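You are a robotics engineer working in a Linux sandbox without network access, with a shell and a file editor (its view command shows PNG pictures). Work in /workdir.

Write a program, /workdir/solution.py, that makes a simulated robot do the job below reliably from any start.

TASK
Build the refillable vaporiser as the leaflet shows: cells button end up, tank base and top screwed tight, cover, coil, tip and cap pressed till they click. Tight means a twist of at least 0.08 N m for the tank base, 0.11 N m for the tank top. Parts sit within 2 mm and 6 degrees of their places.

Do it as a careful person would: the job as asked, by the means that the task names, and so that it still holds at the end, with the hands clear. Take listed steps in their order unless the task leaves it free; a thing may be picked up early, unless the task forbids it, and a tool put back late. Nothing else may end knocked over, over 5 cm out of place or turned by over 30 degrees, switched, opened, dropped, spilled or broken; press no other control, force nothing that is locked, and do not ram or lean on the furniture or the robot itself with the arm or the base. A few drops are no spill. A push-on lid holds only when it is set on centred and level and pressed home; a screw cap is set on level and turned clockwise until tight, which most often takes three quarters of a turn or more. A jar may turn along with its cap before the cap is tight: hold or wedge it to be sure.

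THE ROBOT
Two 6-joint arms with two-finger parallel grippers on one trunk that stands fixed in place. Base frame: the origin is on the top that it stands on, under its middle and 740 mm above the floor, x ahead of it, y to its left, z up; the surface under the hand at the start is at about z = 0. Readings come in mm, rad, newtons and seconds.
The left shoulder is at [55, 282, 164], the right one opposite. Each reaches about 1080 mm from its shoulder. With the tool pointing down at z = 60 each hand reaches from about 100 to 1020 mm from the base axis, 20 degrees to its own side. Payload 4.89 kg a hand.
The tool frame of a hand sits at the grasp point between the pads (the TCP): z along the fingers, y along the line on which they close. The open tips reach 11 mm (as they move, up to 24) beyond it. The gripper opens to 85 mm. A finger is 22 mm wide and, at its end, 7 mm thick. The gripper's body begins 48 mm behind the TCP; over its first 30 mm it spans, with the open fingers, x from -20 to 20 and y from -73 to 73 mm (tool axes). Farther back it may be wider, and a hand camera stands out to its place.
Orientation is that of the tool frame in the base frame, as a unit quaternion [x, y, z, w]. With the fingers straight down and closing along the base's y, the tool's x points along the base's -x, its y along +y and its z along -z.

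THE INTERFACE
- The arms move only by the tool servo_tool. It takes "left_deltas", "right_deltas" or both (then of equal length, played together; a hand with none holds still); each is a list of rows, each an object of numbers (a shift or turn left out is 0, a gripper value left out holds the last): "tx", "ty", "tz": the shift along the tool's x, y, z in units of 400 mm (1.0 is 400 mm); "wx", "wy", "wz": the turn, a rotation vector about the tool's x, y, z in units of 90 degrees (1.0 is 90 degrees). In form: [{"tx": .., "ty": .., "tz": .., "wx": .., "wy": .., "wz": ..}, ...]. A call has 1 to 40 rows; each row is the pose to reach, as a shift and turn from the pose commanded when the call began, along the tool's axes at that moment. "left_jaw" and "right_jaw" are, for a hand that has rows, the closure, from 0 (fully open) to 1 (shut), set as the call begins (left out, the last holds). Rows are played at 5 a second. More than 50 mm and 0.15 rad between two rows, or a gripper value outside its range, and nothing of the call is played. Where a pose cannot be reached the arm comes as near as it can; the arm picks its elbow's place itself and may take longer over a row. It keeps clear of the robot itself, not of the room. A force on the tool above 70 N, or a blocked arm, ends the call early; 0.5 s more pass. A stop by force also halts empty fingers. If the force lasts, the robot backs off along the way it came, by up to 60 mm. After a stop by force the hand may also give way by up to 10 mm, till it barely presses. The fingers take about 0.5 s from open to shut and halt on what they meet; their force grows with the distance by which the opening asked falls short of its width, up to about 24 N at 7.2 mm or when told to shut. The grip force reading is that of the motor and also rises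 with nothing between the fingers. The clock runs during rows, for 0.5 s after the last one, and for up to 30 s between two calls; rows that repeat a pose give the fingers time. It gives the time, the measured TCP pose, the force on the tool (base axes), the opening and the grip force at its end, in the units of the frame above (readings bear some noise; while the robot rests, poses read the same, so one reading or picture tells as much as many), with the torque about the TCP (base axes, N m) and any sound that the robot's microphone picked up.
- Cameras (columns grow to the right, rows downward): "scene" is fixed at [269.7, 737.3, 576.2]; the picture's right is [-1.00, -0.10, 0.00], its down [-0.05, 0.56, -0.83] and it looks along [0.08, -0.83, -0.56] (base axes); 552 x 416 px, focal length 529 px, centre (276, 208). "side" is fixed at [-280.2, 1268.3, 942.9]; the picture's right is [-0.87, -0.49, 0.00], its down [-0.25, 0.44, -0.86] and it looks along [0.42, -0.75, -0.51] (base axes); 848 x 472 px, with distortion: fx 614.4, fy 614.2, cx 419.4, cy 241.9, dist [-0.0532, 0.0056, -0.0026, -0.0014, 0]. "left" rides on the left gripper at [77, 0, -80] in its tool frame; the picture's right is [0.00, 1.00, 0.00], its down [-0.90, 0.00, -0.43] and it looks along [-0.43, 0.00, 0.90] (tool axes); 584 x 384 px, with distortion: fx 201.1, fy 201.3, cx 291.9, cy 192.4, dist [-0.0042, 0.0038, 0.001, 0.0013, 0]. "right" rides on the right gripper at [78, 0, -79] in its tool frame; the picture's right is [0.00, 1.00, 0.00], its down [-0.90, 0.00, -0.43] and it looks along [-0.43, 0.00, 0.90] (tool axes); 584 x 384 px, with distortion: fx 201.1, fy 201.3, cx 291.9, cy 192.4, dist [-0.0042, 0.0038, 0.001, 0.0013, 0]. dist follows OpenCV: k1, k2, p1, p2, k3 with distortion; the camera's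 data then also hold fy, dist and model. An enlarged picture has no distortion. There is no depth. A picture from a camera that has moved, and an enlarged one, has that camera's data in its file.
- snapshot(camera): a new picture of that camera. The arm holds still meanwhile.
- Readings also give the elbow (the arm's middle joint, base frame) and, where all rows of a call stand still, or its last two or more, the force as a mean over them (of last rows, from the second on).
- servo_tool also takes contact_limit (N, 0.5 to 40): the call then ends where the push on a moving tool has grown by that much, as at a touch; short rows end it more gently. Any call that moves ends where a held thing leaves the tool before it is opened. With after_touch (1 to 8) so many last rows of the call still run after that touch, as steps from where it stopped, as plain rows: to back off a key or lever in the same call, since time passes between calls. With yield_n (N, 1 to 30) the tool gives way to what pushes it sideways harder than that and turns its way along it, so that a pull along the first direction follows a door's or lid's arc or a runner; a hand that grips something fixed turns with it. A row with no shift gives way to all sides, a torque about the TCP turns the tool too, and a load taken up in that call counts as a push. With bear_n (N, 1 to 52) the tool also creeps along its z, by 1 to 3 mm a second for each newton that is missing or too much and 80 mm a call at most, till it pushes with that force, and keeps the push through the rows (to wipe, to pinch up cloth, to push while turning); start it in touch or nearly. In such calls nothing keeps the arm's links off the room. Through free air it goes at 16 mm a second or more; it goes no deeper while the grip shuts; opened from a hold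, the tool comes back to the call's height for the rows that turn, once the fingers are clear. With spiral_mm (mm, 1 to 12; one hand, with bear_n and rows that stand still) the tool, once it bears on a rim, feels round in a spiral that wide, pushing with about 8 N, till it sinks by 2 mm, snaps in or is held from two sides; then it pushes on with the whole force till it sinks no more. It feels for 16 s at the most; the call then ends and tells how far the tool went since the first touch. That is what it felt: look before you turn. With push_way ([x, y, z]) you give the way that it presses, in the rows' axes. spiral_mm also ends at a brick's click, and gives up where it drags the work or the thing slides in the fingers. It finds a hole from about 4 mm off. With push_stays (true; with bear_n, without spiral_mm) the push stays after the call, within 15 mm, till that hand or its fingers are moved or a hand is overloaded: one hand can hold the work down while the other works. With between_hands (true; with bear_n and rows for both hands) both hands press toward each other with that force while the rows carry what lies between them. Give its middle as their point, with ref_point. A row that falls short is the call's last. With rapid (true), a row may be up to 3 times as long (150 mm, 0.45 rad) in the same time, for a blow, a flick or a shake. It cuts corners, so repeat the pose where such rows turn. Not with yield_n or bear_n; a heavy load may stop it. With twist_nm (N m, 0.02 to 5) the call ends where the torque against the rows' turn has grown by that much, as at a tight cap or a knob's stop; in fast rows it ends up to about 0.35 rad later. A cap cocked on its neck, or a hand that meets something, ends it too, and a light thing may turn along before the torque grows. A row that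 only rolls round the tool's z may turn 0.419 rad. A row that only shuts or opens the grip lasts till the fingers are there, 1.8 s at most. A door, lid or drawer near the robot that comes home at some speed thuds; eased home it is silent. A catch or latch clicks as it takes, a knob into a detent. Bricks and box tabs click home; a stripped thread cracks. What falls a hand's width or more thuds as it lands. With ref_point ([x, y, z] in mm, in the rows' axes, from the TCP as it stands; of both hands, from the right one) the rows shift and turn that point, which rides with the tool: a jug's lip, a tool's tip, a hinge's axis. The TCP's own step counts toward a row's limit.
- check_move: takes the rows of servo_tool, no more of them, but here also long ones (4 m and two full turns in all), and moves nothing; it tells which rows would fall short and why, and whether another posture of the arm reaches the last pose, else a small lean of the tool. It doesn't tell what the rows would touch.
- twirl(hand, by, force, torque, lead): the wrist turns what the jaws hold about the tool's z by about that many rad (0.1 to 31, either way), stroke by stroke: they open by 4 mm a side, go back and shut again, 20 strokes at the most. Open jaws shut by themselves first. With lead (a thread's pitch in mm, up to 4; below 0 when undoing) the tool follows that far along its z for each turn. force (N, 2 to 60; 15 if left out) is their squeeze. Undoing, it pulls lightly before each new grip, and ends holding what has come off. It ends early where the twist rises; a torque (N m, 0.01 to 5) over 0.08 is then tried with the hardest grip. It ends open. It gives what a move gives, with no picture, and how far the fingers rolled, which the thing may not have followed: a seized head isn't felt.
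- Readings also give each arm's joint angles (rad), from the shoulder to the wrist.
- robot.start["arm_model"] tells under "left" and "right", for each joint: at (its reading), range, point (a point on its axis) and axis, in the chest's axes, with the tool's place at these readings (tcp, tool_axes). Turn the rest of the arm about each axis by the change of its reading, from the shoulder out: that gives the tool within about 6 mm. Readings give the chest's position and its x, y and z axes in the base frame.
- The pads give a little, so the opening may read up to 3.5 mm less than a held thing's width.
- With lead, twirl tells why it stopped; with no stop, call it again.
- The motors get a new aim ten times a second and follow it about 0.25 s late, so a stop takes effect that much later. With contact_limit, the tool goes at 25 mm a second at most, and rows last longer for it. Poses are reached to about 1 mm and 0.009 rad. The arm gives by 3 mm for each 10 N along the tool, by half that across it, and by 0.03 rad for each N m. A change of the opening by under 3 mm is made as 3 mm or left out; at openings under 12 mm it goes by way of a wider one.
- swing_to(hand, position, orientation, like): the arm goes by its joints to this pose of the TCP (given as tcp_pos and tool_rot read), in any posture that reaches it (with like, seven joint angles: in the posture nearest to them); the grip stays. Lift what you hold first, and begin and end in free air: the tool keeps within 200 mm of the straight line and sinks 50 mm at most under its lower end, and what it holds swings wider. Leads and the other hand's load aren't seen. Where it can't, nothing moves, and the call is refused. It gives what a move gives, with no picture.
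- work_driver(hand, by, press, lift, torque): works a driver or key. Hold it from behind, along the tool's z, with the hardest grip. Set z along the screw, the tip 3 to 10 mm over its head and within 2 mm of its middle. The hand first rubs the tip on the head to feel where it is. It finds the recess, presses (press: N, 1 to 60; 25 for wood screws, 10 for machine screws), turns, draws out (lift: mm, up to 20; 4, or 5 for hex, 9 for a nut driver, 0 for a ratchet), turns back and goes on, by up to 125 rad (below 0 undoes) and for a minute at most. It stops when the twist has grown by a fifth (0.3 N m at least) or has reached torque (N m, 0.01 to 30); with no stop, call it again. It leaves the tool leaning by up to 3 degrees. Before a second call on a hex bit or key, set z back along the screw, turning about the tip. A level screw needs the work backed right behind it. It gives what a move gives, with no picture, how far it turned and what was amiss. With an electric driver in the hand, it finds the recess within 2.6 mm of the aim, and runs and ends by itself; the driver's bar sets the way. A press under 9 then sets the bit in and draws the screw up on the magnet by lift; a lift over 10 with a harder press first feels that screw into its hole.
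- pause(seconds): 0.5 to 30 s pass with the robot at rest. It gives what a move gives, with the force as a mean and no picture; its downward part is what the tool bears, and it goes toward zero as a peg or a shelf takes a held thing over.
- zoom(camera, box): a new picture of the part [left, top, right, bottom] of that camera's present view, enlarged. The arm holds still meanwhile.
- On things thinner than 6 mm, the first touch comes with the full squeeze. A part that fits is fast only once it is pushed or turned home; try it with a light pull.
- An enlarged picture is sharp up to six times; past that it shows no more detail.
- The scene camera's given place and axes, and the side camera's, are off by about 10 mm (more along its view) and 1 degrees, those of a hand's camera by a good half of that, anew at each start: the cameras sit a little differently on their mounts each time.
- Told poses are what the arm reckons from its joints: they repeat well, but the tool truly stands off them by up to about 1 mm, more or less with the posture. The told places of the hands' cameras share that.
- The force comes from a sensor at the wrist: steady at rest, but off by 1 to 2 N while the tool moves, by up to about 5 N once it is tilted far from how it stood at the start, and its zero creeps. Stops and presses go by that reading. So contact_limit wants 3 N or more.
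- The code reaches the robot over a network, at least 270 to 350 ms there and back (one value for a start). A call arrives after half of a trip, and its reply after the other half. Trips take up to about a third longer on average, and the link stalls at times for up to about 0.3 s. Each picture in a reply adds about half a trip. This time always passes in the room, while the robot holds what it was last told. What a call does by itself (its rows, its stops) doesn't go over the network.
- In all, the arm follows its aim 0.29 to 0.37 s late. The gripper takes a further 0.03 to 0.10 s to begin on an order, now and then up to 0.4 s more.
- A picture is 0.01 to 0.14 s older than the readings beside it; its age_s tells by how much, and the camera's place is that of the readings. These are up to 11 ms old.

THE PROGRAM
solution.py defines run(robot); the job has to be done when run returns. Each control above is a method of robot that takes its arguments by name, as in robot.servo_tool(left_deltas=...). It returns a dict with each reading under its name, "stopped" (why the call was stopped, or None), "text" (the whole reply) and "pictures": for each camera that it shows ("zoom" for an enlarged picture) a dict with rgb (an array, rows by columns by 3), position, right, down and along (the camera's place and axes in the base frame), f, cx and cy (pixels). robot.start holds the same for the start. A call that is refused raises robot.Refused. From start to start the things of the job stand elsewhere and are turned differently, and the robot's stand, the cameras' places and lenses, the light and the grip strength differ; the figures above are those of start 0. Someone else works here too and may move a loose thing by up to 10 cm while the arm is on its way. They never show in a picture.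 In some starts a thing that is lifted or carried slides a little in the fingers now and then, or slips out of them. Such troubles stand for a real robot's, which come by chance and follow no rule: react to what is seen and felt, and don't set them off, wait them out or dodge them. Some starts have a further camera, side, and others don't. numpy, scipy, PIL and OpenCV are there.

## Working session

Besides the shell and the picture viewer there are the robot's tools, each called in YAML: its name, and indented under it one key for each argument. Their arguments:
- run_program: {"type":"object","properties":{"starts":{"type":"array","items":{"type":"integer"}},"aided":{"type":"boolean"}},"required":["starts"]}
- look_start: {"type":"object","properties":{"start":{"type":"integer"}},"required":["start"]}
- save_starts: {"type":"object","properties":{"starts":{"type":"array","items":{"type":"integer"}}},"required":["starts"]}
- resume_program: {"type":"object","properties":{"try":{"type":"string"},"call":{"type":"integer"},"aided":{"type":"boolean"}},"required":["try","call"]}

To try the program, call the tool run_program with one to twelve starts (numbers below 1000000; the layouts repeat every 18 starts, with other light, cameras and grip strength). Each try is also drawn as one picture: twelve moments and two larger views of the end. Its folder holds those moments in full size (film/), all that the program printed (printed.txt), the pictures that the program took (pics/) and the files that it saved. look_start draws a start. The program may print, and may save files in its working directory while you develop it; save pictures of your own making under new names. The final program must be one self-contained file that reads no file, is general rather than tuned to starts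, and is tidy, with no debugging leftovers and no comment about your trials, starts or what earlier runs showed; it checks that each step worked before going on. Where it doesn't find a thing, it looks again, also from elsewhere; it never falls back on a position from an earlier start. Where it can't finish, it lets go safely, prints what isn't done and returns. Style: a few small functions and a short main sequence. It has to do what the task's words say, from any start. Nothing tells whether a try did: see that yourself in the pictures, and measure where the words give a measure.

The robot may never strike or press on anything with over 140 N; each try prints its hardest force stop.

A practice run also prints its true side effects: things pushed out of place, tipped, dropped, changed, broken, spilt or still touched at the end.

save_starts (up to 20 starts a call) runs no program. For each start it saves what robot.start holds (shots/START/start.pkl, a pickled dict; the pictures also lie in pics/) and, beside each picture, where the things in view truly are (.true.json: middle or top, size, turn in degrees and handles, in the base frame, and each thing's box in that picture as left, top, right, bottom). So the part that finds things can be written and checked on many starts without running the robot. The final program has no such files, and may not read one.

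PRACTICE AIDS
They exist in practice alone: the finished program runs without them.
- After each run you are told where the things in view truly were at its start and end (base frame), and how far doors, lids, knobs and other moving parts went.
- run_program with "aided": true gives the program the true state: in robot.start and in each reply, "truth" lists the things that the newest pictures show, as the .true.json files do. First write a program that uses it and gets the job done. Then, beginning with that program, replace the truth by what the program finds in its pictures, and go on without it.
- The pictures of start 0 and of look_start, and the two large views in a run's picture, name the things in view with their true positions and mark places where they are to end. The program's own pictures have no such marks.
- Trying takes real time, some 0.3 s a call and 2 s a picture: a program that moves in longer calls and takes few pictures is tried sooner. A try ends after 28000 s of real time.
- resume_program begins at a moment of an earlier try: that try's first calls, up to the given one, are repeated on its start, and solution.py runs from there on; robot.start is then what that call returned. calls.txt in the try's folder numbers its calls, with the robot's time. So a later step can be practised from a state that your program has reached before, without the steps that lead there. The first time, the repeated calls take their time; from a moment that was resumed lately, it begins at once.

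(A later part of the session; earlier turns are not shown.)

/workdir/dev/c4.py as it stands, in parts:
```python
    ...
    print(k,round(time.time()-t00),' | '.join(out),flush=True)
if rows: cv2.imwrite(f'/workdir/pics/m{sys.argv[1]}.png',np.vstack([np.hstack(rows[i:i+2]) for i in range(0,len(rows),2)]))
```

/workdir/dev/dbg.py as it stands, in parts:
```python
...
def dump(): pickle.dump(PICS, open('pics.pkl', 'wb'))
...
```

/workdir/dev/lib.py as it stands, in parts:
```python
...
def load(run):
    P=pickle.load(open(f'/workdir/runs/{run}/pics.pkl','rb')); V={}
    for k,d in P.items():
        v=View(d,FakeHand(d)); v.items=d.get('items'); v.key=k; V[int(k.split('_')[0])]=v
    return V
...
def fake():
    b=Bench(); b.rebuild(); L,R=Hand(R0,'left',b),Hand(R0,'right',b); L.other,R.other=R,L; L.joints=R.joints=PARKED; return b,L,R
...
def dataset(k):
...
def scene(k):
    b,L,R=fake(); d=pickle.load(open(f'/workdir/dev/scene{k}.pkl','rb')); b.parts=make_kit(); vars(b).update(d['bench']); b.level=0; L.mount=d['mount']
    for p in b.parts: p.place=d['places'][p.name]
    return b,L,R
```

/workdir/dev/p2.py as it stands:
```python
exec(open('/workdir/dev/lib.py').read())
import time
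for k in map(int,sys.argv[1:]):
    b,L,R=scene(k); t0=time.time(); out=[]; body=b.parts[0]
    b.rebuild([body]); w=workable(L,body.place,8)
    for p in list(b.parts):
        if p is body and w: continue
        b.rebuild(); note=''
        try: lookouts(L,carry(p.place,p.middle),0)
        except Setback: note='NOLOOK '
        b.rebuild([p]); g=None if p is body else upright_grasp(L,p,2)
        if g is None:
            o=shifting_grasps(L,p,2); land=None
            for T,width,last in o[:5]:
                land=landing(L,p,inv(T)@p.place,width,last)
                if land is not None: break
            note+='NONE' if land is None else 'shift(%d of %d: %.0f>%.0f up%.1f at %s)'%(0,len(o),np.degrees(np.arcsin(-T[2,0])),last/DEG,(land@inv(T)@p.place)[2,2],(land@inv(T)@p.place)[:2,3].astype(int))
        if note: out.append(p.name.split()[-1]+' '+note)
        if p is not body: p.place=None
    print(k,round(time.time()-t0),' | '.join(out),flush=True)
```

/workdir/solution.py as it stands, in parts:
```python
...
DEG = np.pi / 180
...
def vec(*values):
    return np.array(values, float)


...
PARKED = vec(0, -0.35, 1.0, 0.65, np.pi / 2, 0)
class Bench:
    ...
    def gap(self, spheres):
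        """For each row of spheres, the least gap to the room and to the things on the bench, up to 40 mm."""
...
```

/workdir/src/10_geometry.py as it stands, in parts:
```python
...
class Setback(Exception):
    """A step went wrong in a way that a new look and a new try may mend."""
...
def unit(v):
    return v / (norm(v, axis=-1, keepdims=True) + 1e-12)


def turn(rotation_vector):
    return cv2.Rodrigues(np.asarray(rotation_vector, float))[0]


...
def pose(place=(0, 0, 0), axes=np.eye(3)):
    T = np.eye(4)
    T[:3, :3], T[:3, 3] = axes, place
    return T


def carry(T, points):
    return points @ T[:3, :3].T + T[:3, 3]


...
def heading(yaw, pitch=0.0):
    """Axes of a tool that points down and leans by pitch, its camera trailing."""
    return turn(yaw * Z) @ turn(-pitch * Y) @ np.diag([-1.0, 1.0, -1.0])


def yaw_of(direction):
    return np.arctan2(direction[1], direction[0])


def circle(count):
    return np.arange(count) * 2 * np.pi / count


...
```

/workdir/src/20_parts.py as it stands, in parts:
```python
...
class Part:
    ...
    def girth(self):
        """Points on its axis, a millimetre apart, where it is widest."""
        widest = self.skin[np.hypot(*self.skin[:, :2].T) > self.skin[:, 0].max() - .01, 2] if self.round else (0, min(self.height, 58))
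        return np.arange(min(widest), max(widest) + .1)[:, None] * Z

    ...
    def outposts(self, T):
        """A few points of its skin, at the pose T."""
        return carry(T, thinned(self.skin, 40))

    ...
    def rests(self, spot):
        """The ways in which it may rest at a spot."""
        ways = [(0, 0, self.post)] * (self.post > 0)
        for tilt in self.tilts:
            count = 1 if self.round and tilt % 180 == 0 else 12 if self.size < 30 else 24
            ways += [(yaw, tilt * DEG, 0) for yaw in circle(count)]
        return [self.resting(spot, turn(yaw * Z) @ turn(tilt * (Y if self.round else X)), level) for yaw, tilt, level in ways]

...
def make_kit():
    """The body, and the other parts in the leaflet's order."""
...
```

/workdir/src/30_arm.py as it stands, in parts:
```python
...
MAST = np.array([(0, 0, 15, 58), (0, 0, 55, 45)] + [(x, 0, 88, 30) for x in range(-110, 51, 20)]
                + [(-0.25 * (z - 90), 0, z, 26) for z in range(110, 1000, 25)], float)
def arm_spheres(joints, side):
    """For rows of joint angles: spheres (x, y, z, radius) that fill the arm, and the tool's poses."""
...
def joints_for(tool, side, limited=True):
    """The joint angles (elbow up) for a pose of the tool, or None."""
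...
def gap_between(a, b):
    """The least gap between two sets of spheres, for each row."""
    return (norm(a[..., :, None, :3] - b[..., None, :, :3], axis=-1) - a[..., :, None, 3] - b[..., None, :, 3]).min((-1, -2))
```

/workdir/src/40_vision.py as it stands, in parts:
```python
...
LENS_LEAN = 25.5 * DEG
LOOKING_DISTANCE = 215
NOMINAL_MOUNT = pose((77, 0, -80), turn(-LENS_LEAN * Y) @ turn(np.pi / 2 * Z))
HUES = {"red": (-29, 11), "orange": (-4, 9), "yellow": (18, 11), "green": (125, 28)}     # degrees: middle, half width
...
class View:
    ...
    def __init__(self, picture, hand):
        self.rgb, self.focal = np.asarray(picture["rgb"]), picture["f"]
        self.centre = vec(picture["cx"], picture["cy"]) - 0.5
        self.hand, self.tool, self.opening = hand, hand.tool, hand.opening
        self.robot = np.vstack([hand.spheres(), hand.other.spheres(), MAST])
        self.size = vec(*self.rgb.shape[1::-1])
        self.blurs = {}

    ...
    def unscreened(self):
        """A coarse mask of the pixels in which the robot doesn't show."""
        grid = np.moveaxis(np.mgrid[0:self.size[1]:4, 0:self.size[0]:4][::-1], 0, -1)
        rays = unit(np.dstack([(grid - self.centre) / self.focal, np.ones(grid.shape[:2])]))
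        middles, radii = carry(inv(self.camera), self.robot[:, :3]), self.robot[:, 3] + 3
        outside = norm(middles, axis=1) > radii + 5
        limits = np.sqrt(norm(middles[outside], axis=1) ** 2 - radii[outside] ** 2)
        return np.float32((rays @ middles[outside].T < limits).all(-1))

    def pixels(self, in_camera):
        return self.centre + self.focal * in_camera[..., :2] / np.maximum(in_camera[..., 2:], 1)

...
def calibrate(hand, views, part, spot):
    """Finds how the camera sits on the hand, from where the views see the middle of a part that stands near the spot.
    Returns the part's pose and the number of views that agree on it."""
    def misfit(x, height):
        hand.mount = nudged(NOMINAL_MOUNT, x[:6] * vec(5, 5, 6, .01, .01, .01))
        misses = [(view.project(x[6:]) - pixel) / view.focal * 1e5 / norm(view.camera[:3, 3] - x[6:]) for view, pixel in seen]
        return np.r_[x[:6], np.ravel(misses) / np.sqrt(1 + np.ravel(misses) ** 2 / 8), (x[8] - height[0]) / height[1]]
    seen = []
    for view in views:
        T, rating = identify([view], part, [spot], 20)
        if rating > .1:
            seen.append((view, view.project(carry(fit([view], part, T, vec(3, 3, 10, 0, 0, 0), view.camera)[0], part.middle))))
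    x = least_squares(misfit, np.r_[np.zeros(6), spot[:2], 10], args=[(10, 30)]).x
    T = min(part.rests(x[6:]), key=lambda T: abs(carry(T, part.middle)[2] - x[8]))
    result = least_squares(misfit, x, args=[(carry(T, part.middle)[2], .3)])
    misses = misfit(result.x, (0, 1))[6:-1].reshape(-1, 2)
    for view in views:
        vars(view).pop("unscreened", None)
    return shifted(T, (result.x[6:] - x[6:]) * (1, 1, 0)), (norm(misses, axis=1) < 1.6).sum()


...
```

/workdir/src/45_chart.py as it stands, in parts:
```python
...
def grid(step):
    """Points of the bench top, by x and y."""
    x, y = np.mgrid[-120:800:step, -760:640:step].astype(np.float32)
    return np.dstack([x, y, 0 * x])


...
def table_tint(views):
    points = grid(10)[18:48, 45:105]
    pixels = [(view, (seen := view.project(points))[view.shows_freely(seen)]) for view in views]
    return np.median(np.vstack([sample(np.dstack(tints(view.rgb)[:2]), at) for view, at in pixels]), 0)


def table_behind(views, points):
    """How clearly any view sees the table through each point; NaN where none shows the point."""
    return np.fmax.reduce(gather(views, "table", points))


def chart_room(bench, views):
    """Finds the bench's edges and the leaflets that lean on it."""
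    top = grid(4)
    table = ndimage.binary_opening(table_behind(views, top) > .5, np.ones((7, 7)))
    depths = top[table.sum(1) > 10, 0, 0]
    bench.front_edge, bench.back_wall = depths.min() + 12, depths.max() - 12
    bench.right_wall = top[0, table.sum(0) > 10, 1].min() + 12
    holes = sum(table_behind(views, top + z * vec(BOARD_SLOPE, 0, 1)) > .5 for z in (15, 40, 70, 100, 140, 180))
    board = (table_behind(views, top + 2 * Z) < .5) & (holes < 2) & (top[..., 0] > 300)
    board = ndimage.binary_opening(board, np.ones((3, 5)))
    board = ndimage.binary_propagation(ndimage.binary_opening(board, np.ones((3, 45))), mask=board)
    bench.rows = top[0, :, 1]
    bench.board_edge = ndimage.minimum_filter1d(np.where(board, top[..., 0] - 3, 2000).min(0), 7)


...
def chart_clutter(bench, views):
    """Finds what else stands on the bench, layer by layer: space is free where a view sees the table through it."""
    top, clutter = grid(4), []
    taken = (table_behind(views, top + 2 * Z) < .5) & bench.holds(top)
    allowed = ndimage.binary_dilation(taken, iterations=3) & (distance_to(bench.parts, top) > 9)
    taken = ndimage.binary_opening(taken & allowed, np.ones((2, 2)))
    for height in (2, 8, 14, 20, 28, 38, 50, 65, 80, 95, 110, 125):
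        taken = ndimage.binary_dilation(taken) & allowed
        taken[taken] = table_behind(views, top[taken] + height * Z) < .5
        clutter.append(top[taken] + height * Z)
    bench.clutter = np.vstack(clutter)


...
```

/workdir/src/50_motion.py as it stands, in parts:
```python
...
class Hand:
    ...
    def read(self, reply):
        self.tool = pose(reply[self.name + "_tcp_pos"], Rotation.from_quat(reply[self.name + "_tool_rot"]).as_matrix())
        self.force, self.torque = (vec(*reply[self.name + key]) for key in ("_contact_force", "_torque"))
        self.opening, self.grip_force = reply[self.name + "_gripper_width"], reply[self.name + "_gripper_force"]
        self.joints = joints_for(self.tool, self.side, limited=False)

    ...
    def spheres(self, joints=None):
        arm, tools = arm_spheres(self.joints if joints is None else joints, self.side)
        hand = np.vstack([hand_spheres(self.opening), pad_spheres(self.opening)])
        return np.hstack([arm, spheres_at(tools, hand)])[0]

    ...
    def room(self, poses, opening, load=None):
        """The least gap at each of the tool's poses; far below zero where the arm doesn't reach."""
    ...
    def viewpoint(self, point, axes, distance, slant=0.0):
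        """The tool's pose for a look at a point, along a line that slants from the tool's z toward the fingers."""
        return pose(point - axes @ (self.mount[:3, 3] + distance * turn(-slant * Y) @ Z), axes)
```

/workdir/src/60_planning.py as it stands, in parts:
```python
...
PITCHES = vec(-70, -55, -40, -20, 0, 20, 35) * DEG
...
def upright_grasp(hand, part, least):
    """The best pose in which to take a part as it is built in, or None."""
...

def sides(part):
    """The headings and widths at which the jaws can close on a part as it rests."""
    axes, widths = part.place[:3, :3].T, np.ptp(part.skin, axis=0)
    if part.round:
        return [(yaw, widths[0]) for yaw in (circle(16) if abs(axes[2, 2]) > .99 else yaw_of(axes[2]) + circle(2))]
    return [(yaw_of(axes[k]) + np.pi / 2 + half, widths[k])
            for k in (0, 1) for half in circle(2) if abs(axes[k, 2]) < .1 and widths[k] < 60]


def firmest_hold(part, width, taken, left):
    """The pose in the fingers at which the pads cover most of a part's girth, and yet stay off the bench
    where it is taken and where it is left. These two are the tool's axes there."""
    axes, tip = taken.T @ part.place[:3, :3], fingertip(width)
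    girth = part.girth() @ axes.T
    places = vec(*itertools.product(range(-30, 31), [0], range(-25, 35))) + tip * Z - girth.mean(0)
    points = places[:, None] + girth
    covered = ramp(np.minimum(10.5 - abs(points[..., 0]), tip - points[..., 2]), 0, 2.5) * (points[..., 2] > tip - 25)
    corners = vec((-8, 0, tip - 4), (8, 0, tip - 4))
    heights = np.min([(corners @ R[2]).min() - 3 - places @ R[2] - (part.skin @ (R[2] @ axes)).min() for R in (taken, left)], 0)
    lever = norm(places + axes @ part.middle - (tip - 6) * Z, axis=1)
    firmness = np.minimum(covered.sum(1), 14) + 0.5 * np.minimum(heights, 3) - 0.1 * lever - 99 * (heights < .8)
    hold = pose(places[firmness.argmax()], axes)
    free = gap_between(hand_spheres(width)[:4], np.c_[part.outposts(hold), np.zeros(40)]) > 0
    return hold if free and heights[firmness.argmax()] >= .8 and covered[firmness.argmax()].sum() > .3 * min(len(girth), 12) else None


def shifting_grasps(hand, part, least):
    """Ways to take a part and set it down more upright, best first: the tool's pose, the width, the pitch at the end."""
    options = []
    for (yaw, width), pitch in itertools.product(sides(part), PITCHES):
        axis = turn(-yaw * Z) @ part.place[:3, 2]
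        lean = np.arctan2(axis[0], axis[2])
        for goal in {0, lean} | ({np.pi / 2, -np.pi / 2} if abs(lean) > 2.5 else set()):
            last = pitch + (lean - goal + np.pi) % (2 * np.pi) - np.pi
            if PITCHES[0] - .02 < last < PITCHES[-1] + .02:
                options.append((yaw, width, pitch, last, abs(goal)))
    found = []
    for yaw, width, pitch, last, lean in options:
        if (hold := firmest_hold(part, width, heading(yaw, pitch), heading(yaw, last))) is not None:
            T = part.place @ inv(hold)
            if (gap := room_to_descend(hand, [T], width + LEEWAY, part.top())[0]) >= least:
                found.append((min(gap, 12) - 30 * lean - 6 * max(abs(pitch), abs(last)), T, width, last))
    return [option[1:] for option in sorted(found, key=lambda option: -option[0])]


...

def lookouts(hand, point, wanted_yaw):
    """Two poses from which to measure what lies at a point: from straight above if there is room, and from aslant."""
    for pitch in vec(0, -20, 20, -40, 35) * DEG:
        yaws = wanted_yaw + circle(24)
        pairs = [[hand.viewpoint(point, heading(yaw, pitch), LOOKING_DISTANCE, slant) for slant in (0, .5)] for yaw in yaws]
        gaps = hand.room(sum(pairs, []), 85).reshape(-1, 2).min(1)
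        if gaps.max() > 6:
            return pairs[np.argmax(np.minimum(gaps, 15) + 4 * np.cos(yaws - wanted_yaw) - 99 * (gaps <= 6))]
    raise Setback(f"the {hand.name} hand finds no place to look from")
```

```bash
cd /workdir; python - <<'E'
s=open('/workdir/src/60_planning.py').read()
a=s.index('def lookouts(')
s=s[:a]+'''def lookouts(hand, point, wanted_yaw):
    """Two poses from which to measure what lies at a point: as straight from above as there is room for, and from aslant."""
    ways = vec(*itertools.product(wanted_yaw + circle(24), vec(0, -25, 20, -45, 35) * DEG, (0, .25, .5)))
    poses = [hand.viewpoint(point, heading(yaw, pitch), LOOKING_DISTANCE, slant) for yaw, pitch, slant in ways]
    rays = unit(vec(*[(T @ hand.mount)[:3, 3] for T in poses]) - point)
    sightlines = np.dstack([point + rays[:, None] * np.linspace(45, 180, 8)[:, None], np.full((len(rays), 8), 8.0)])
    unseen = np.minimum(hand.bench.gap(sightlines), gap_between(sightlines, np.vstack([MAST, hand.other.spheres(PARKED)]))) < 0
    gaps = hand.room(poses, LOOKING_OPENING)
    merit = np.minimum(gaps, 14) - 999 * (gaps < 4) - 60 * unseen - 10 * abs(ways[:, 1])
    first = np.argmax(merit - 60 * np.arccos(rays[:, 2]) + 4 * np.cos(ways[:, 0] - wanted_yaw))
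    apart = np.arccos(np.clip(rays @ rays[first], -1, 1))
    second = np.argmax(merit - 60 * abs(apart - .5) - 20 * np.arccos(rays[:, 2]) + 6 * np.cos(ways[:, 0] - ways[first, 0]))
    if gaps[first] < 4:
        raise Setback(f"the {hand.name} hand finds no place to look from")
    return poses[first], poses[second]


'''
open('/workdir/src/60_planning.py','w').write(s)
s=open('/workdir/src/40_vision.py').read()
s=s.replace("LOOKING_DISTANCE = 215\n","LOOKING_DISTANCE, LOOKING_OPENING = 215, 45\n")
open('/workdir/src/40_vision.py','w').write(s)
E
cat > dev/p4.py <<'E'
exec(open('/workdir/dev/lib.py').read())
ims=[]
for P in (PARKED.copy(), vec(1.6,-.05,.6,3.1,np.pi/2,0)):
    PARKED[:]=P
    b,L,R=fake(); b.level=0; b.board_edge[:]=2000; b.right_wall=-634; b.back_wall=740; b.parts=make_kit(); p=b.parts[-1]
    arm,tool=arm_spheres(P,-1); print(tool[0][:3,3],(arm[0,:,1]-arm[0,:,3]).min(), gap_between(R.spheres(P),MAST), joints_for(tool[0],-1))
    xs,ys=np.arange(600,-100,-35),np.arange(450,-600,-35); 
    for x in xs:
        row=''
        for y in ys:
            p.place=pose((x,y,0))
            if upright_grasp(L,p,4) is not None: c='.'
            else:
                Ts=[pose(vec(x,y,6)-heading(yaw,pitch)@vec(0,0,20),heading(yaw,pitch)) for yaw in circle(16) for pitch in PITCHES]
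                n=(L.room(Ts,33)>3).reshape(16,-1).any(1); n=(n[:8]|n[8:]).sum(); c=str(n) if n else '#'
            row+=c+' '
        print('%4d'%x,row)
E
python dev/p4.py
```

```text
[ 251.5 -286.   633.3] -498.0 192.82796171171145 [ 0.   -0.35  1.    0.65  1.57  0.  ]
 600 . . . . . . . . . . . . . . . . . . . . . . 8 6 6 5 4 2 # # 
 565 . . . . . . . . . . . . . . . . . . . . . . . 8 6 6 5 3 # # 
 530 . . . . . . . . . . . . . . . . . . . . . . . . 7 6 5 5 2 # 
 495 . . . . . . . . . . . . . . . . . . . . . . . . 8 7 5 5 3 # 
 460 . . . . . . . . . . . . . . . . . . . . . . . . . 7 7 5 4 2 
 425 . . . . . . . . . . . . . . . . . . . . . . . . . 7 7 5 4 3 
 390 . . . . . . . . . . . . . . . . . . . . . . . . . . 7 6 4 4 
 355 . . . . . . . . . . . . . . . . . . . . . . . . . . 7 6 5 4 
 320 . . . . . . . . . . . . . . . . . . . . . . . . . . 8 6 5 3 
 285 8 8 8 8 . . . . . . . . . . . . . . . . . . . . . . . 5 4 4 
 250 8 8 8 8 8 8 . . . . . . . . . . . . . . . . . . . . . 4 4 3 
 215 7 7 7 7 8 8 8 . . . . . . . . . . . . . . . . . . . . 4 3 3 
 180 7 7 7 7 8 8 8 8 . . . . . . . . . . . . 8 8 7 7 7 5 3 2 2 2 
 145 2 1 3 7 7 8 8 8 . . . . . . . . . . . 8 6 6 5 4 2 # # 1 1 1 
 110 # # # 1 7 7 7 8 . . . . 8 7 8 . . . 7 7 5 4 2 # # # # # # # 
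  75 # # # # 7 7 8 8 . . . 6 4 2 3 . 6 . 5 4 3 # # # # # # # # # 
  40 # # # # 6 7 7 8 . . . 2 # # # 2 5 4 4 3 1 # # # # # # # # # 
   5 # # # 3 7 7 8 8 . . . # # # # # 4 3 3 2 # # 1 # # # # # # # 
 -30 1 1 3 6 7 7 8 8 . . . # # # # 1 2 4 3 2 3 2 2 # # # # # # # 
 -65 4 5 5 7 7 8 8 . . . . 4 # # # 1 2 2 2 # # 2 2 1 # # # # # # 
[ -80.82 -188.41 1179.3 ] -506.37842194637113 174.65969636743958 [ 1.6  -0.05  0.6   3.1   1.57  0.  ]
 600 . . . . . . . . . . . . . . . . . . . . . . 8 6 6 5 4 2 # # 
 565 . . . . . . . . . . . . . . . . . . . . . . . 8 6 6 5 3 # # 
 530 . . . . . . . . . . . . . . . . . . . . . . . . 7 6 5 5 2 # 
 495 . . . . . . . . . . . . . . . . . . . . . . . . 8 7 5 5 3 # 
 460 . . . . . . . . . . . . . . . . . . . . . . . . . 7 7 5 4 2 
 425 . . . . . . . . . . . . . . . . . . . . . . . . . 7 7 5 4 3 
 390 . . . . . . . . . . . . . . . . . . . . . . . . . . 7 6 4 4 
 355 . . . . . . . . . . . . . . . . . . . . . . . . . . 7 6 5 4 
 320 . . . . . . . . . . . . . . . . . . . . . . . . . . 8 6 5 3 
 285 8 8 8 8 . . . . . . . . . . . . . . . . . . . . . . . 5 4 4 
 250 8 8 8 8 8 8 . . . . . . . . . . . . . . . . . . . . . 5 4 3 
 215 7 7 7 7 8 8 8 . . . . . . . . . . . . . . . . . . . . 5 3 3 
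 180 7 7 7 7 8 8 8 8 . . . . . . . . . . . . . . . . 7 5 3 2 2 2 
 145 2 1 3 7 7 8 8 8 . . . . . . . . . . . . . . . 5 2 # # 1 1 1 
 110 # # # 1 7 7 7 8 . . . . 8 8 8 . . . . . . . 6 # # # # # # # 
  75 # # # # 7 7 8 8 . . . 6 4 2 4 . 8 . . . . . 4 # # # # # # # 
  40 # # # # 6 7 7 8 . . . 2 # # # 5 8 8 8 . . . 4 # # # # # # # 
   5 # # # 3 7 7 8 8 . . . # # # # 2 7 8 8 . . . 5 # # # # # # # 
 -30 1 1 3 6 7 7 8 8 . . . # # # # 1 5 8 8 . . . 5 2 # # # # # # 
 -65 4 5 5 7 7 8 8 . . . . 4 # # # 3 5 6 7 . . . 5 2 1 # # # # # 
```

```bash
cd /workdir; sed -i 's/^PARKED = .*/PARKED = vec(1.6, -0.05, 0.6, 3.1, np.pi \/ 2, 0)      # stretched upward, out of the other arm'"'"'s way/' src/50_motion.py; python dev/p2.py 0 1 2 3 4 5 6 7 8 > /tmp/a & python dev/p2.py 9 10 11 12 13 14 15 16 17 > /tmp/b; wait; cat /tmp/a /tmp/b | sed 's/shift(0 of//g'; python dev/p3.py | head -9
```

```text
0 5 coil  12: -55>35 up1.0 at [160  60]) | tip  11: 35>-55 up1.0 at [200  80])
1 8 coil  10: 20>-70 up1.0 at [220 120]) | tip  12: 20>-70 up1.0 at [240  59])
2 6 coil  8: 35>-55 up1.0 at [220 -60]) | top  2: -40>-40 up1.0 at [220 -60]) | tip  8: 20>-70 up1.0 at [220 -60])
3 6 coil  11: -55>35 up1.0 at [260 100]) | tip  12: 20>-70 up1.0 at [259 100])
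4 9 cover  13: -0>0 up1.0 at [179  80]) | coil  11: 20>-70 up1.0 at [199 100]) | tube  40: -20>-20 up1.0 at [199 120]) | tip  12: 20>-70 up1.0 at [200 100])
5 6 coil  10: 35>-55 up1.0 at [159  20]) | top  19: 20>20 up1.0 at [200   0]) | tip  10: 20>-70 up1.0 at [220   0])
6 6 body  4: -0>0 up1.0 at [140   0]) | coil  8: 20>-70 up1.0 at [199  20]) | tip  6: -0>0 up0.0 at [212  72])
7 4 coil NONE | tip  10: 35>-55 up1.0 at [160 180])
8 7 coil  4: -0>0 up0.0 at [290  30]) | tube  10: 20>20 up1.0 at [299  39]) | tip  11: 20>-70 up1.0 at [300  39])
9 5 cell  2: 20>20 up0.0 at [127 209]) | cover  6: 20>20 up1.0 at [140 220]) | coil  11: 35>-55 up1.0 at [200  39]) | tip  6: -0>0 up0.0 at [287  87])
10 4 coil  5: -0>0 up0.0 at [310  50]) | tip  5: -0>0 up0.0 at [272  72])
11 7 base  83: 35>-55 up-0.0 at [330 -29]) | coil  5: 0>0 up0.0 at [327 -25]) | tip  5: 20>-70 up1.0 at [340 -20])
12 6 coil  7: -55>35 up1.0 at [159 120]) | tip  12: 20>-70 up1.0 at [160 139])
13 5 coil  6: -0>0 up0.0 at [374 292]) | tube  33: 20>20 up1.0 at [400 300]) | tip  6: 0>0 up0.0 at [252  32])
14 6 body  7: -0>0 up1.0 at [420 260]) | coil  12: 35>-55 up1.0 at [180  80]) | tip  5: -0>0 up0.0 at [252  32])
15 5 coil  10: 35>-55 up1.0 at [219 160]) | tip  8: 0>0 up0.0 at [215 149])
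16 6 cover  5: 20>20 up1.0 at [160 200]) | coil  2: -40>-40 up0.0 at [165 167]) | tube  42: -20>-20 up1.0 at [160 200]) | tip  10: 35>-55 up1.0 at [160 179]) | cap  11: 20>20 up1.0 at [160 180])
17 5 coil  12: 35>-55 up1.0 at [200 280]) | tip  2: -70>20 up1.0 at [180 -59])
7 coil [ 139.35 -371.11    6.  ] [ 0.87 -0.5   0.  ]
    left True 10 [(-9, -9, 'other', 150, 20), (-21, -18, 'other', -30, -20), (-24, -23, 'other', 150, 0), (-24, -23, 'other', -30, 0)] [(-24, -23, 'other', 150, 0)]
    right True 4 [(-2, 0, 'self', -30, -70), (-3, 1, 'self', 150, 35), (-15, -13, 'self', -30, -55), (-59, -57, 'self', -30, -40)] []
9 body [  24.41 -203.08    0.  ] [0.33 0.94 0.  ]
    left True 13 [(-1, -1, 'bench', 431, 20), (-1, -1, 'bench', 251, -20), (-2, -2, 'bench', 431, 0), (-2, -2, 'bench', 251, 0)] [(-2, -2, 'bench', 431, 0)]
    right True 5 [(-2, -2, 'bench', 431, -40), (-3, -3, 'bench', 431, -55), (-34, -34, 'mast', 431, -70), (-106, -58, 'bench', 431, -20)] [(-214, -179, 'bench', 431, 0)]
12 dust cap [ -29.04 -205.54    0.  ] [0. 0. 1.]
    left True 102 [(20, 20, 'floor', 337, -20), (20, 20, 'floor', 315, -20), (20, 20, 'floor', 292, -20), (20, 20, 'floor', 270, -20)] [(3, 3, 'mast', 337, 0)]
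    right True 50 [(20, 20, 'floor', 315, 20), (20, 20, 'floor', 292, 20), (20, 20, 'floor', 135, -20), (20, 20, 'floor', 112, -20)] []
```

```bash
cd /workdir; python - <<'E'
s=open('/workdir/src/60_planning.py').read()
a=s.index('def sides('); b=s.index('def firmest_hold')
s=s[:a]+'''def sides(part):
    """The headings and widths at which the jaws can close on a part as it rests."""
    axes, widths = part.place[:3, :3].T, np.ptp(part.skin, axis=0)
    faces = [(yaw_of(axes[k]) + np.pi / 2 + half, widths[k]) for k in range(2 * part.round, 3) for half in circle(2)
             if abs(axes[k, 2]) < .1 and widths[k] < 70]
    flanks = circle(16) if abs(axes[2, 2]) > .99 else yaw_of(axes[2]) + circle(2)
    return faces + [(yaw, widths[0]) for yaw in flanks if part.round]


'''+s[b:]
s=s.replace('''    places = vec(*itertools.product(range(-30, 31), [0], range(-25, 35))) + tip * Z - girth.mean(0)
''','''    places = vec(*itertools.product(range(-30, 31), [0], range(-35, 35))) + tip * Z - axes @ part.middle
''')
a=s.index('    options = []\n'); b=s.index('    found = []\n    for yaw, width, pitch, last, lean')
s=s[:a]+'''    options = []
    for (yaw, width), pitch in itertools.product(sides(part), PITCHES):
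        ahead, aside, up = turn(-yaw * Z) @ part.place[:3, 2]
        lean = np.arctan2(ahead, up) if abs(aside) < .5 else 2.0
        goals = {lean} if abs(aside) > .5 else {lean, 0} if abs(lean) < 2.5 else {lean, np.pi / 2, -np.pi / 2}
        for goal in goals:
            last = pitch + (lean - goal + np.pi) % (2 * np.pi) - np.pi
            if PITCHES[0] - .02 < last < PITCHES[-1] + .02:
                options.append((yaw, width, pitch, last, abs(goal)))
'''+s[b:]
open('/workdir/src/60_planning.py','w').write(s)
s=open('/workdir/src/40_vision.py').read()
s=s.replace("self.robot = np.vstack","self.screens = np.vstack").replace("self.robot[:, :3]), self.robot[:, 3]","self.screens[:, :3]), self.screens[:, 3]")
s=s.replace('''    def pixels(self, in_camera):
        return self.centre''','''    def screen(self, spheres=np.zeros((0, 4))):
        """Adds spheres through which it doesn't see, and has the mask drawn anew."""
        self.screens = np.vstack([self.screens, spheres])
        vars(self).pop("unscreened", None)

    def pixels(self, in_camera):
        return self.centre''')
s=s.replace('''        vars(view).pop("unscreened", None)
    return''','''        view.screen()
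    return''')
open('/workdir/src/40_vision.py','w').write(s)
s=open('/workdir/src/45_chart.py').read()
s=s.replace('''    top, clutter = grid(4), []
''','''    for view, part in itertools.product(views, bench.parts):
        if part.place is not None:
            view.screen(np.insert(part.outposts(part.place), 3, part.size / 6, axis=1))
    top, clutter = grid(4), []
''')
open('/workdir/src/45_chart.py','w').write(s)
E
cat > dev/c6.py <<'E'
# re-chart clutter with cached places, draw
exec(open('/workdir/dev/lib.py').read())
ims=[]
for k in map(int,sys.argv[1:]):
    b,L,R,V,T=dataset(k); S=V['survey']; d=pickle.load(open(f'/workdir/dev/scene{k}.pkl','rb')); b.parts=make_kit(); L.mount=d['mount']
    for p in b.parts: p.place=d['places'][p.name]
    b.tint=table_tint(S); chart_room(b,S); chart_clutter(b,S+V['cal3'])
    d['bench']={a:getattr(b,a) for a in d['bench']}; pickle.dump(d,open(f'/workdir/dev/scene{k}.pkl','wb'))
    im=np.full((400,620,3),255,np.uint8); P=lambda x,y:(int((600-y)/2),int((720-x)/2))
    for x,y,z in b.clutter: cv2.circle(im,P(x,y),1,cv2.applyColorMap(np.uint8([[z*2]]),cv2.COLORMAP_JET)[0,0].tolist(),-1)
    for y,x in zip(b.rows,b.board_edge): cv2.circle(im,P(min(x,900),y),1,(0,0,0),-1)
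    cv2.rectangle(im,P(b.back_wall,640),P(b.front_edge,b.right_wall),(0,160,0),1)
    for t in T.get('leaflet',[]):
        c=vec(*t['centre']); Rz=turn(t['yaw']*DEG*Z); q=[P(*(c+Rz@vec(u*210,v*96.5,0))[:2]) for u,v in((1,1),(1,-1),(-1,-1),(-1,1))]; cv2.polylines(im,[np.array(q)],1,(0,0,255))
    for p in b.parts:
        for q in carry(p.place,p.skin): im[P(*q[:2])[::-1]]=(255,0,255)
    cv2.putText(im,str(k),(5,390),0,.6,(0,0,0)); ims.append(im)
cv2.imwrite(f'/workdir/pics/m{sys.argv[1]}.png',np.vstack([np.hstack(ims[i:i+3]) for i in range(0,len(ims),3)]))
E
python dev/c6.py 0 1 2 3 4 5 6 7 8 & python dev/c6.py 9 10 11 12 13 14 15 16 17; wait
python dev/p2.py 0 1 2 3 4 5 6 7 8 > /tmp/a & python dev/p2.py 9 10 11 12 13 14 15 16 17 > /tmp/b; wait; cat /tmp/a /tmp/b | sed 's/shift(0 of//g'
```

```text
0 5 coil  20: -55>35 up1.0 at [160  60]) | tip  15: 35>-55 up1.0 at [200  80])
1 6 coil  18: 20>-70 up1.0 at [220 120]) | tip  24: 20>-70 up1.0 at [240  60])
2 6 coil  12: 35>-55 up1.0 at [220 -59]) | top  1: -40>-40 up1.0 at [220 -60]) | tip  11: 20>-70 up1.0 at [220 -59])
3 5 coil  23: -55>35 up1.0 at [260 100]) | tip  20: 20>-70 up1.0 at [239  80])
4 8 cover  13: -0>0 up1.0 at [179  80]) | coil  17: 20>-70 up1.0 at [199 100]) | tube  40: -20>-20 up1.0 at [199 120]) | tip  23: 20>-70 up1.0 at [200 100])
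5 5 coil  14: 35>-55 up1.0 at [160  20]) | top  19: 20>20 up1.0 at [199   0]) | tip  17: 20>-70 up1.0 at [220   0])
6 7 body  4: -0>0 up1.0 at [140   0]) | coil  20: 20>-70 up1.0 at [199  20]) | tip  18: -0>0 up0.0 at [209  80])
7 5 coil NONE | tip  19: 35>-55 up1.0 at [160 180])
8 6 coil  6: -0>0 up0.0 at [286  40]) | tube  10: 20>20 up1.0 at [299  39]) | tip  21: 20>-70 up1.0 at [139   0])
9 5 cell  2: 20>20 up0.0 at [127 209]) | cover  7: 20>20 up1.0 at [140 220]) | coil  20: 35>-55 up1.0 at [200  39]) | tip  17: -0>0 up0.0 at [269  75])
10 4 coil  12: -0>0 up0.0 at [306  60]) | tip  14: -0>0 up0.0 at [269  79])
11 6 base  83: 35>-55 up-0.0 at [330 -29]) | coil  12: 0>0 up0.0 at [326 -20]) | tip  9: 20>-70 up1.0 at [280 -60])
12 6 coil  15: 20>-70 up1.0 at [160 140]) | tip  20: 35>-55 up1.0 at [159 120])
13 6 coil  19: -0>0 up0.0 at [366 280]) | tube  33: 20>20 up1.0 at [400 300]) | tip  10: 0>0 up0.0 at [249  40])
14 6 body  7: -0>0 up1.0 at [420 260]) | coil  24: 35>-55 up1.0 at [180  80]) | tip  11: -0>0 up0.0 at [249  40])
15 5 coil  12: 35>-55 up1.0 at [220 160]) | tip  11: 0>0 up0.0 at [209 160])
16 6 cover  4: 20>20 up1.0 at [160 200]) | coil  5: -40>-40 up0.0 at [165 167]) | tube  42: -20>-20 up1.0 at [160 200]) | tip  16: 35>-55 up1.0 at [159 179]) | cap  11: 20>20 up1.0 at [160 180])
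17 5 coil  16: 35>-55 up1.0 at [200 280]) | tip  5: -70>20 up1.0 at [180 -59])
```

View /workdir/pics/m0.png

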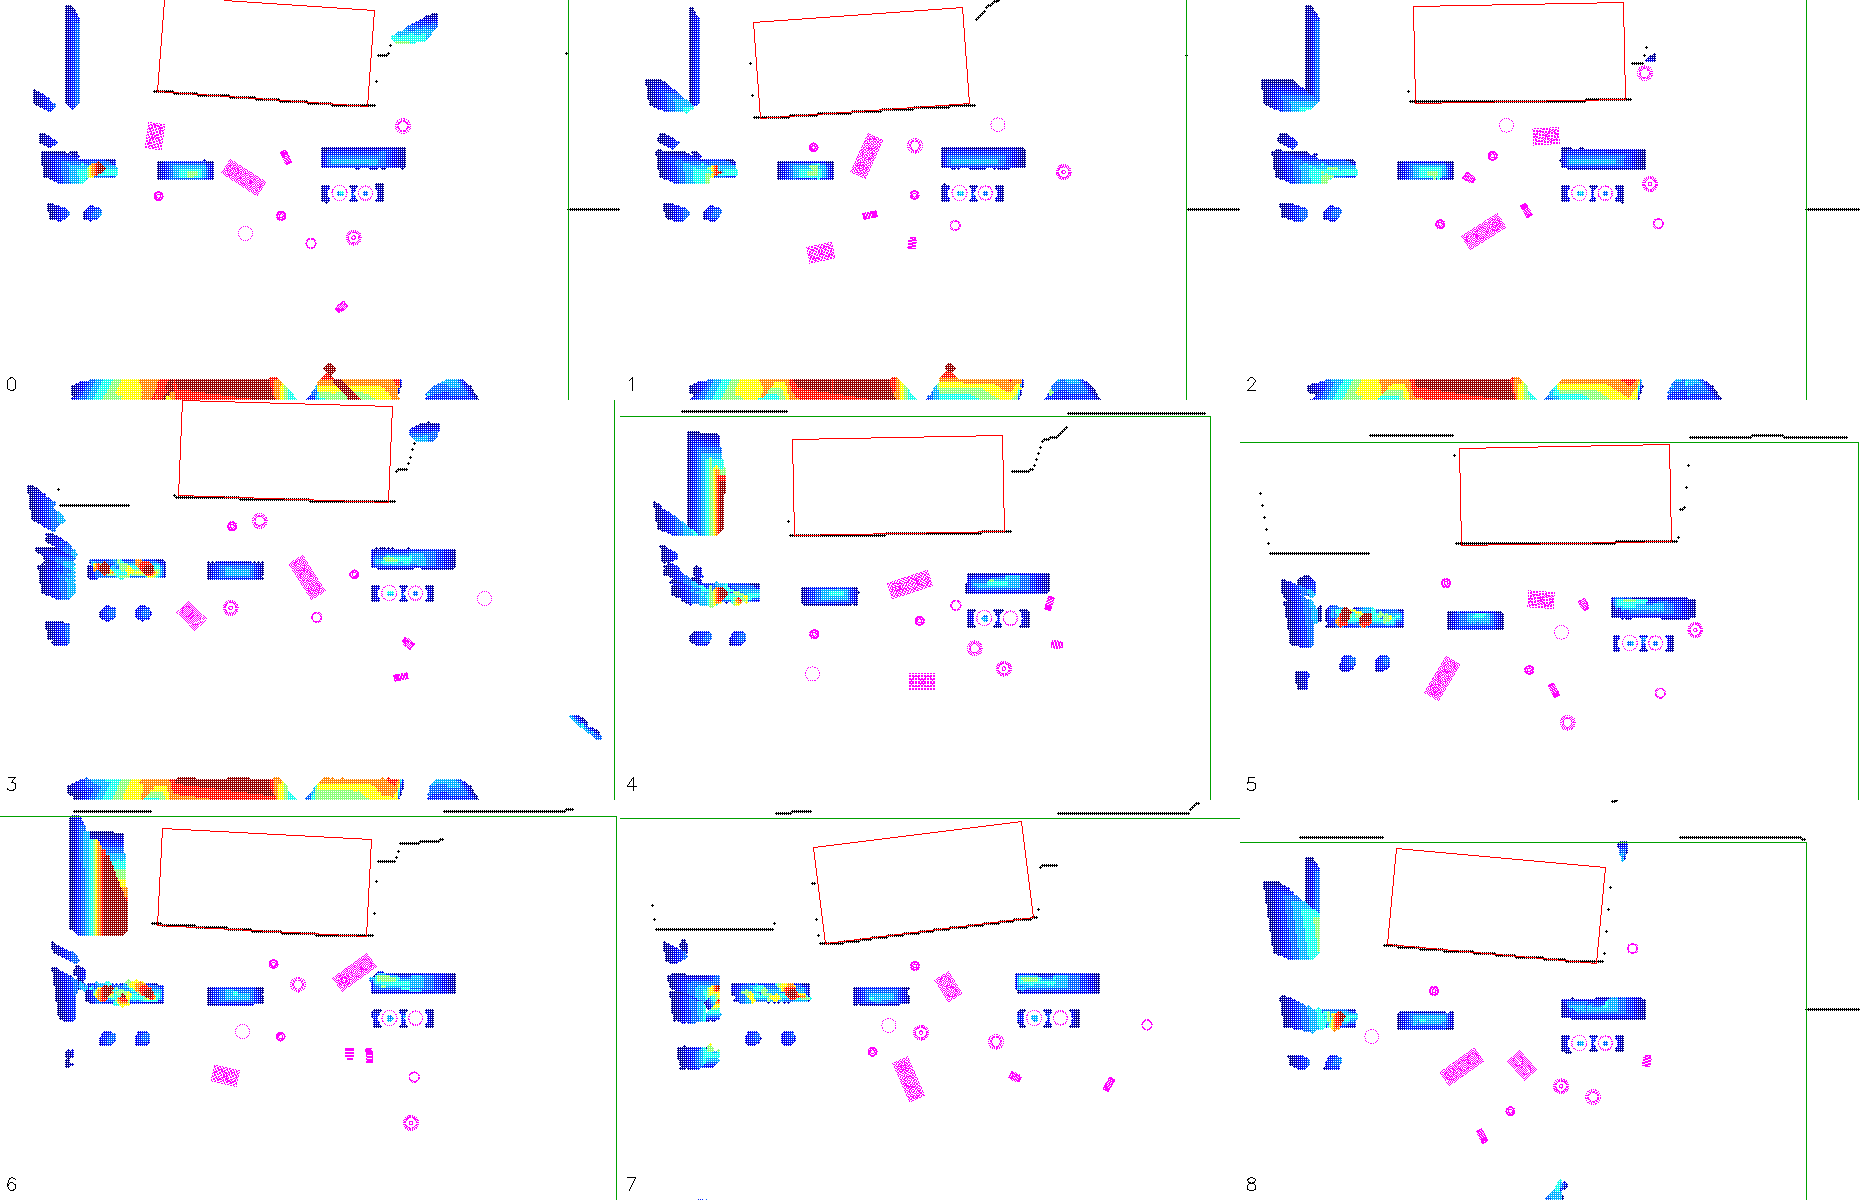

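```bash
cd /workdir; python - <<'E'
s=open('/workdir/src/45_chart.py').read()
a=s.index('    table = ndimage.binary_opening(table_behind'); b=s.index('    holes = ')
s=s[:a]+'''    seen = table_behind(views, top)
    table = ndimage.binary_opening(seen > .5, np.ones((7, 7)))
    bench.front_edge = top[table.sum(1) > .6 * np.isfinite(seen).sum(1), 0, 0].min() + 8
    bench.back_wall = top[table.sum(1) > 10, 0, 0].max() - 12
    bench.right_wall = top[0, table.sum(0) > 10, 1].min() + 12
'''+s[b:]
s=s.replace('''    bench.rows = top[0, :, 1]
    bench.board_edge = ndimage.minimum_filter1d(np.where(board, top[..., 0] - 3, 2000).min(0), 7)
''','''    edge = np.where(board, top[..., 0] - 3, 2000).min(0)
    edge[edge > ndimage.minimum_filter1d(edge, 41) + 40] = 2000       # shade beside a leaflet
    bench.rows, bench.board_edge = top[0, :, 1], ndimage.minimum_filter1d(edge, 7)
''')
open('/workdir/src/45_chart.py','w').write(s)
E
python dev/c6.py 0 1 2 3 4 5 6 7 8 & python dev/c6.py 9 10 11 12 13 14 15 16 17; wait; sed -i "s/for k,n in (.*/for k,n in ((7,'coil'),(2,'tank top'),(9,'body'),(16,'coil')):/" dev/p3.py; python dev/p3.py
```

```text
7 coil [ 139.35 -371.11    6.  ] [ 0.87 -0.5   0.  ]
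    left True 20 [(-4, -2, 'other', 60, -55), (-7, -2, 'other', 240, 20), (-7, -3, 'other', 240, 35), (-7, -4, 'other', 60, -40)] [(-20, -20, 'other', 240, 0)]
    right True 7 [(0, 2, 'bench', -30, -70), (-2, 0, 'self', 60, -70), (-3, 2, 'self', 150, 35), (-3, -1, 'self', 60, -55)] []
2 tank top [ 573.51 -209.59    0.  ] [0. 0. 1.]
    left True 80 [(3, 3, 'bench', 202, -55), (2, 2, 'cam', 225, -55), (2, 2, 'bench', 225, -40), (2, 2, 'bench', 45, 35)] [(0, 0, 'bench', 90, 0)]
    right True 105 [(3, 3, 'bench', 202, -55), (2, 2, 'bench', 225, -40), (2, 2, 'bench', 112, 20), (2, 2, 'bench', 45, 35)] [(0, 0, 'bench', 90, 0)]
9 body [  24.41 -203.08    0.  ] [0.33 0.94 0.  ]
    left True 13 [(40, 40, 'bench', 251, -20), (18, 18, 'mast', 431, 0), (18, 18, 'mast', 251, 0), (5, 17, 'other', 431, 20)] [(18, 18, 'mast', 431, 0)]
    right True 5 [(7, 38, 'mast', 431, -40), (2, 2, 'mast', 431, -55), (-34, -34, 'mast', 431, -70), (-106, -59, 'bench', 431, -20)] [(-214, -179, 'bench', 431, 0)]
16 coil [121.97  -0.33   6.  ] [-0.94 -0.33  0.  ]
    left True 21 [(8, 8, 'bench', -71, -55), (5, 14, 'mast', -71, -40), (-3, -3, 'bench', 19, -40), (-3, -3, 'bench', -71, -70)] [(-11, -11, 'mast', -161, 0)]
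    right True 26 [(5, 13, 'self', -71, -40), (2, 11, 'mast', 109, 35), (-3, -3, 'bench', 19, -40), (-6, -6, 'bench', 19, -55)] [(-11, -11, 'mast', -161, 0)]
```

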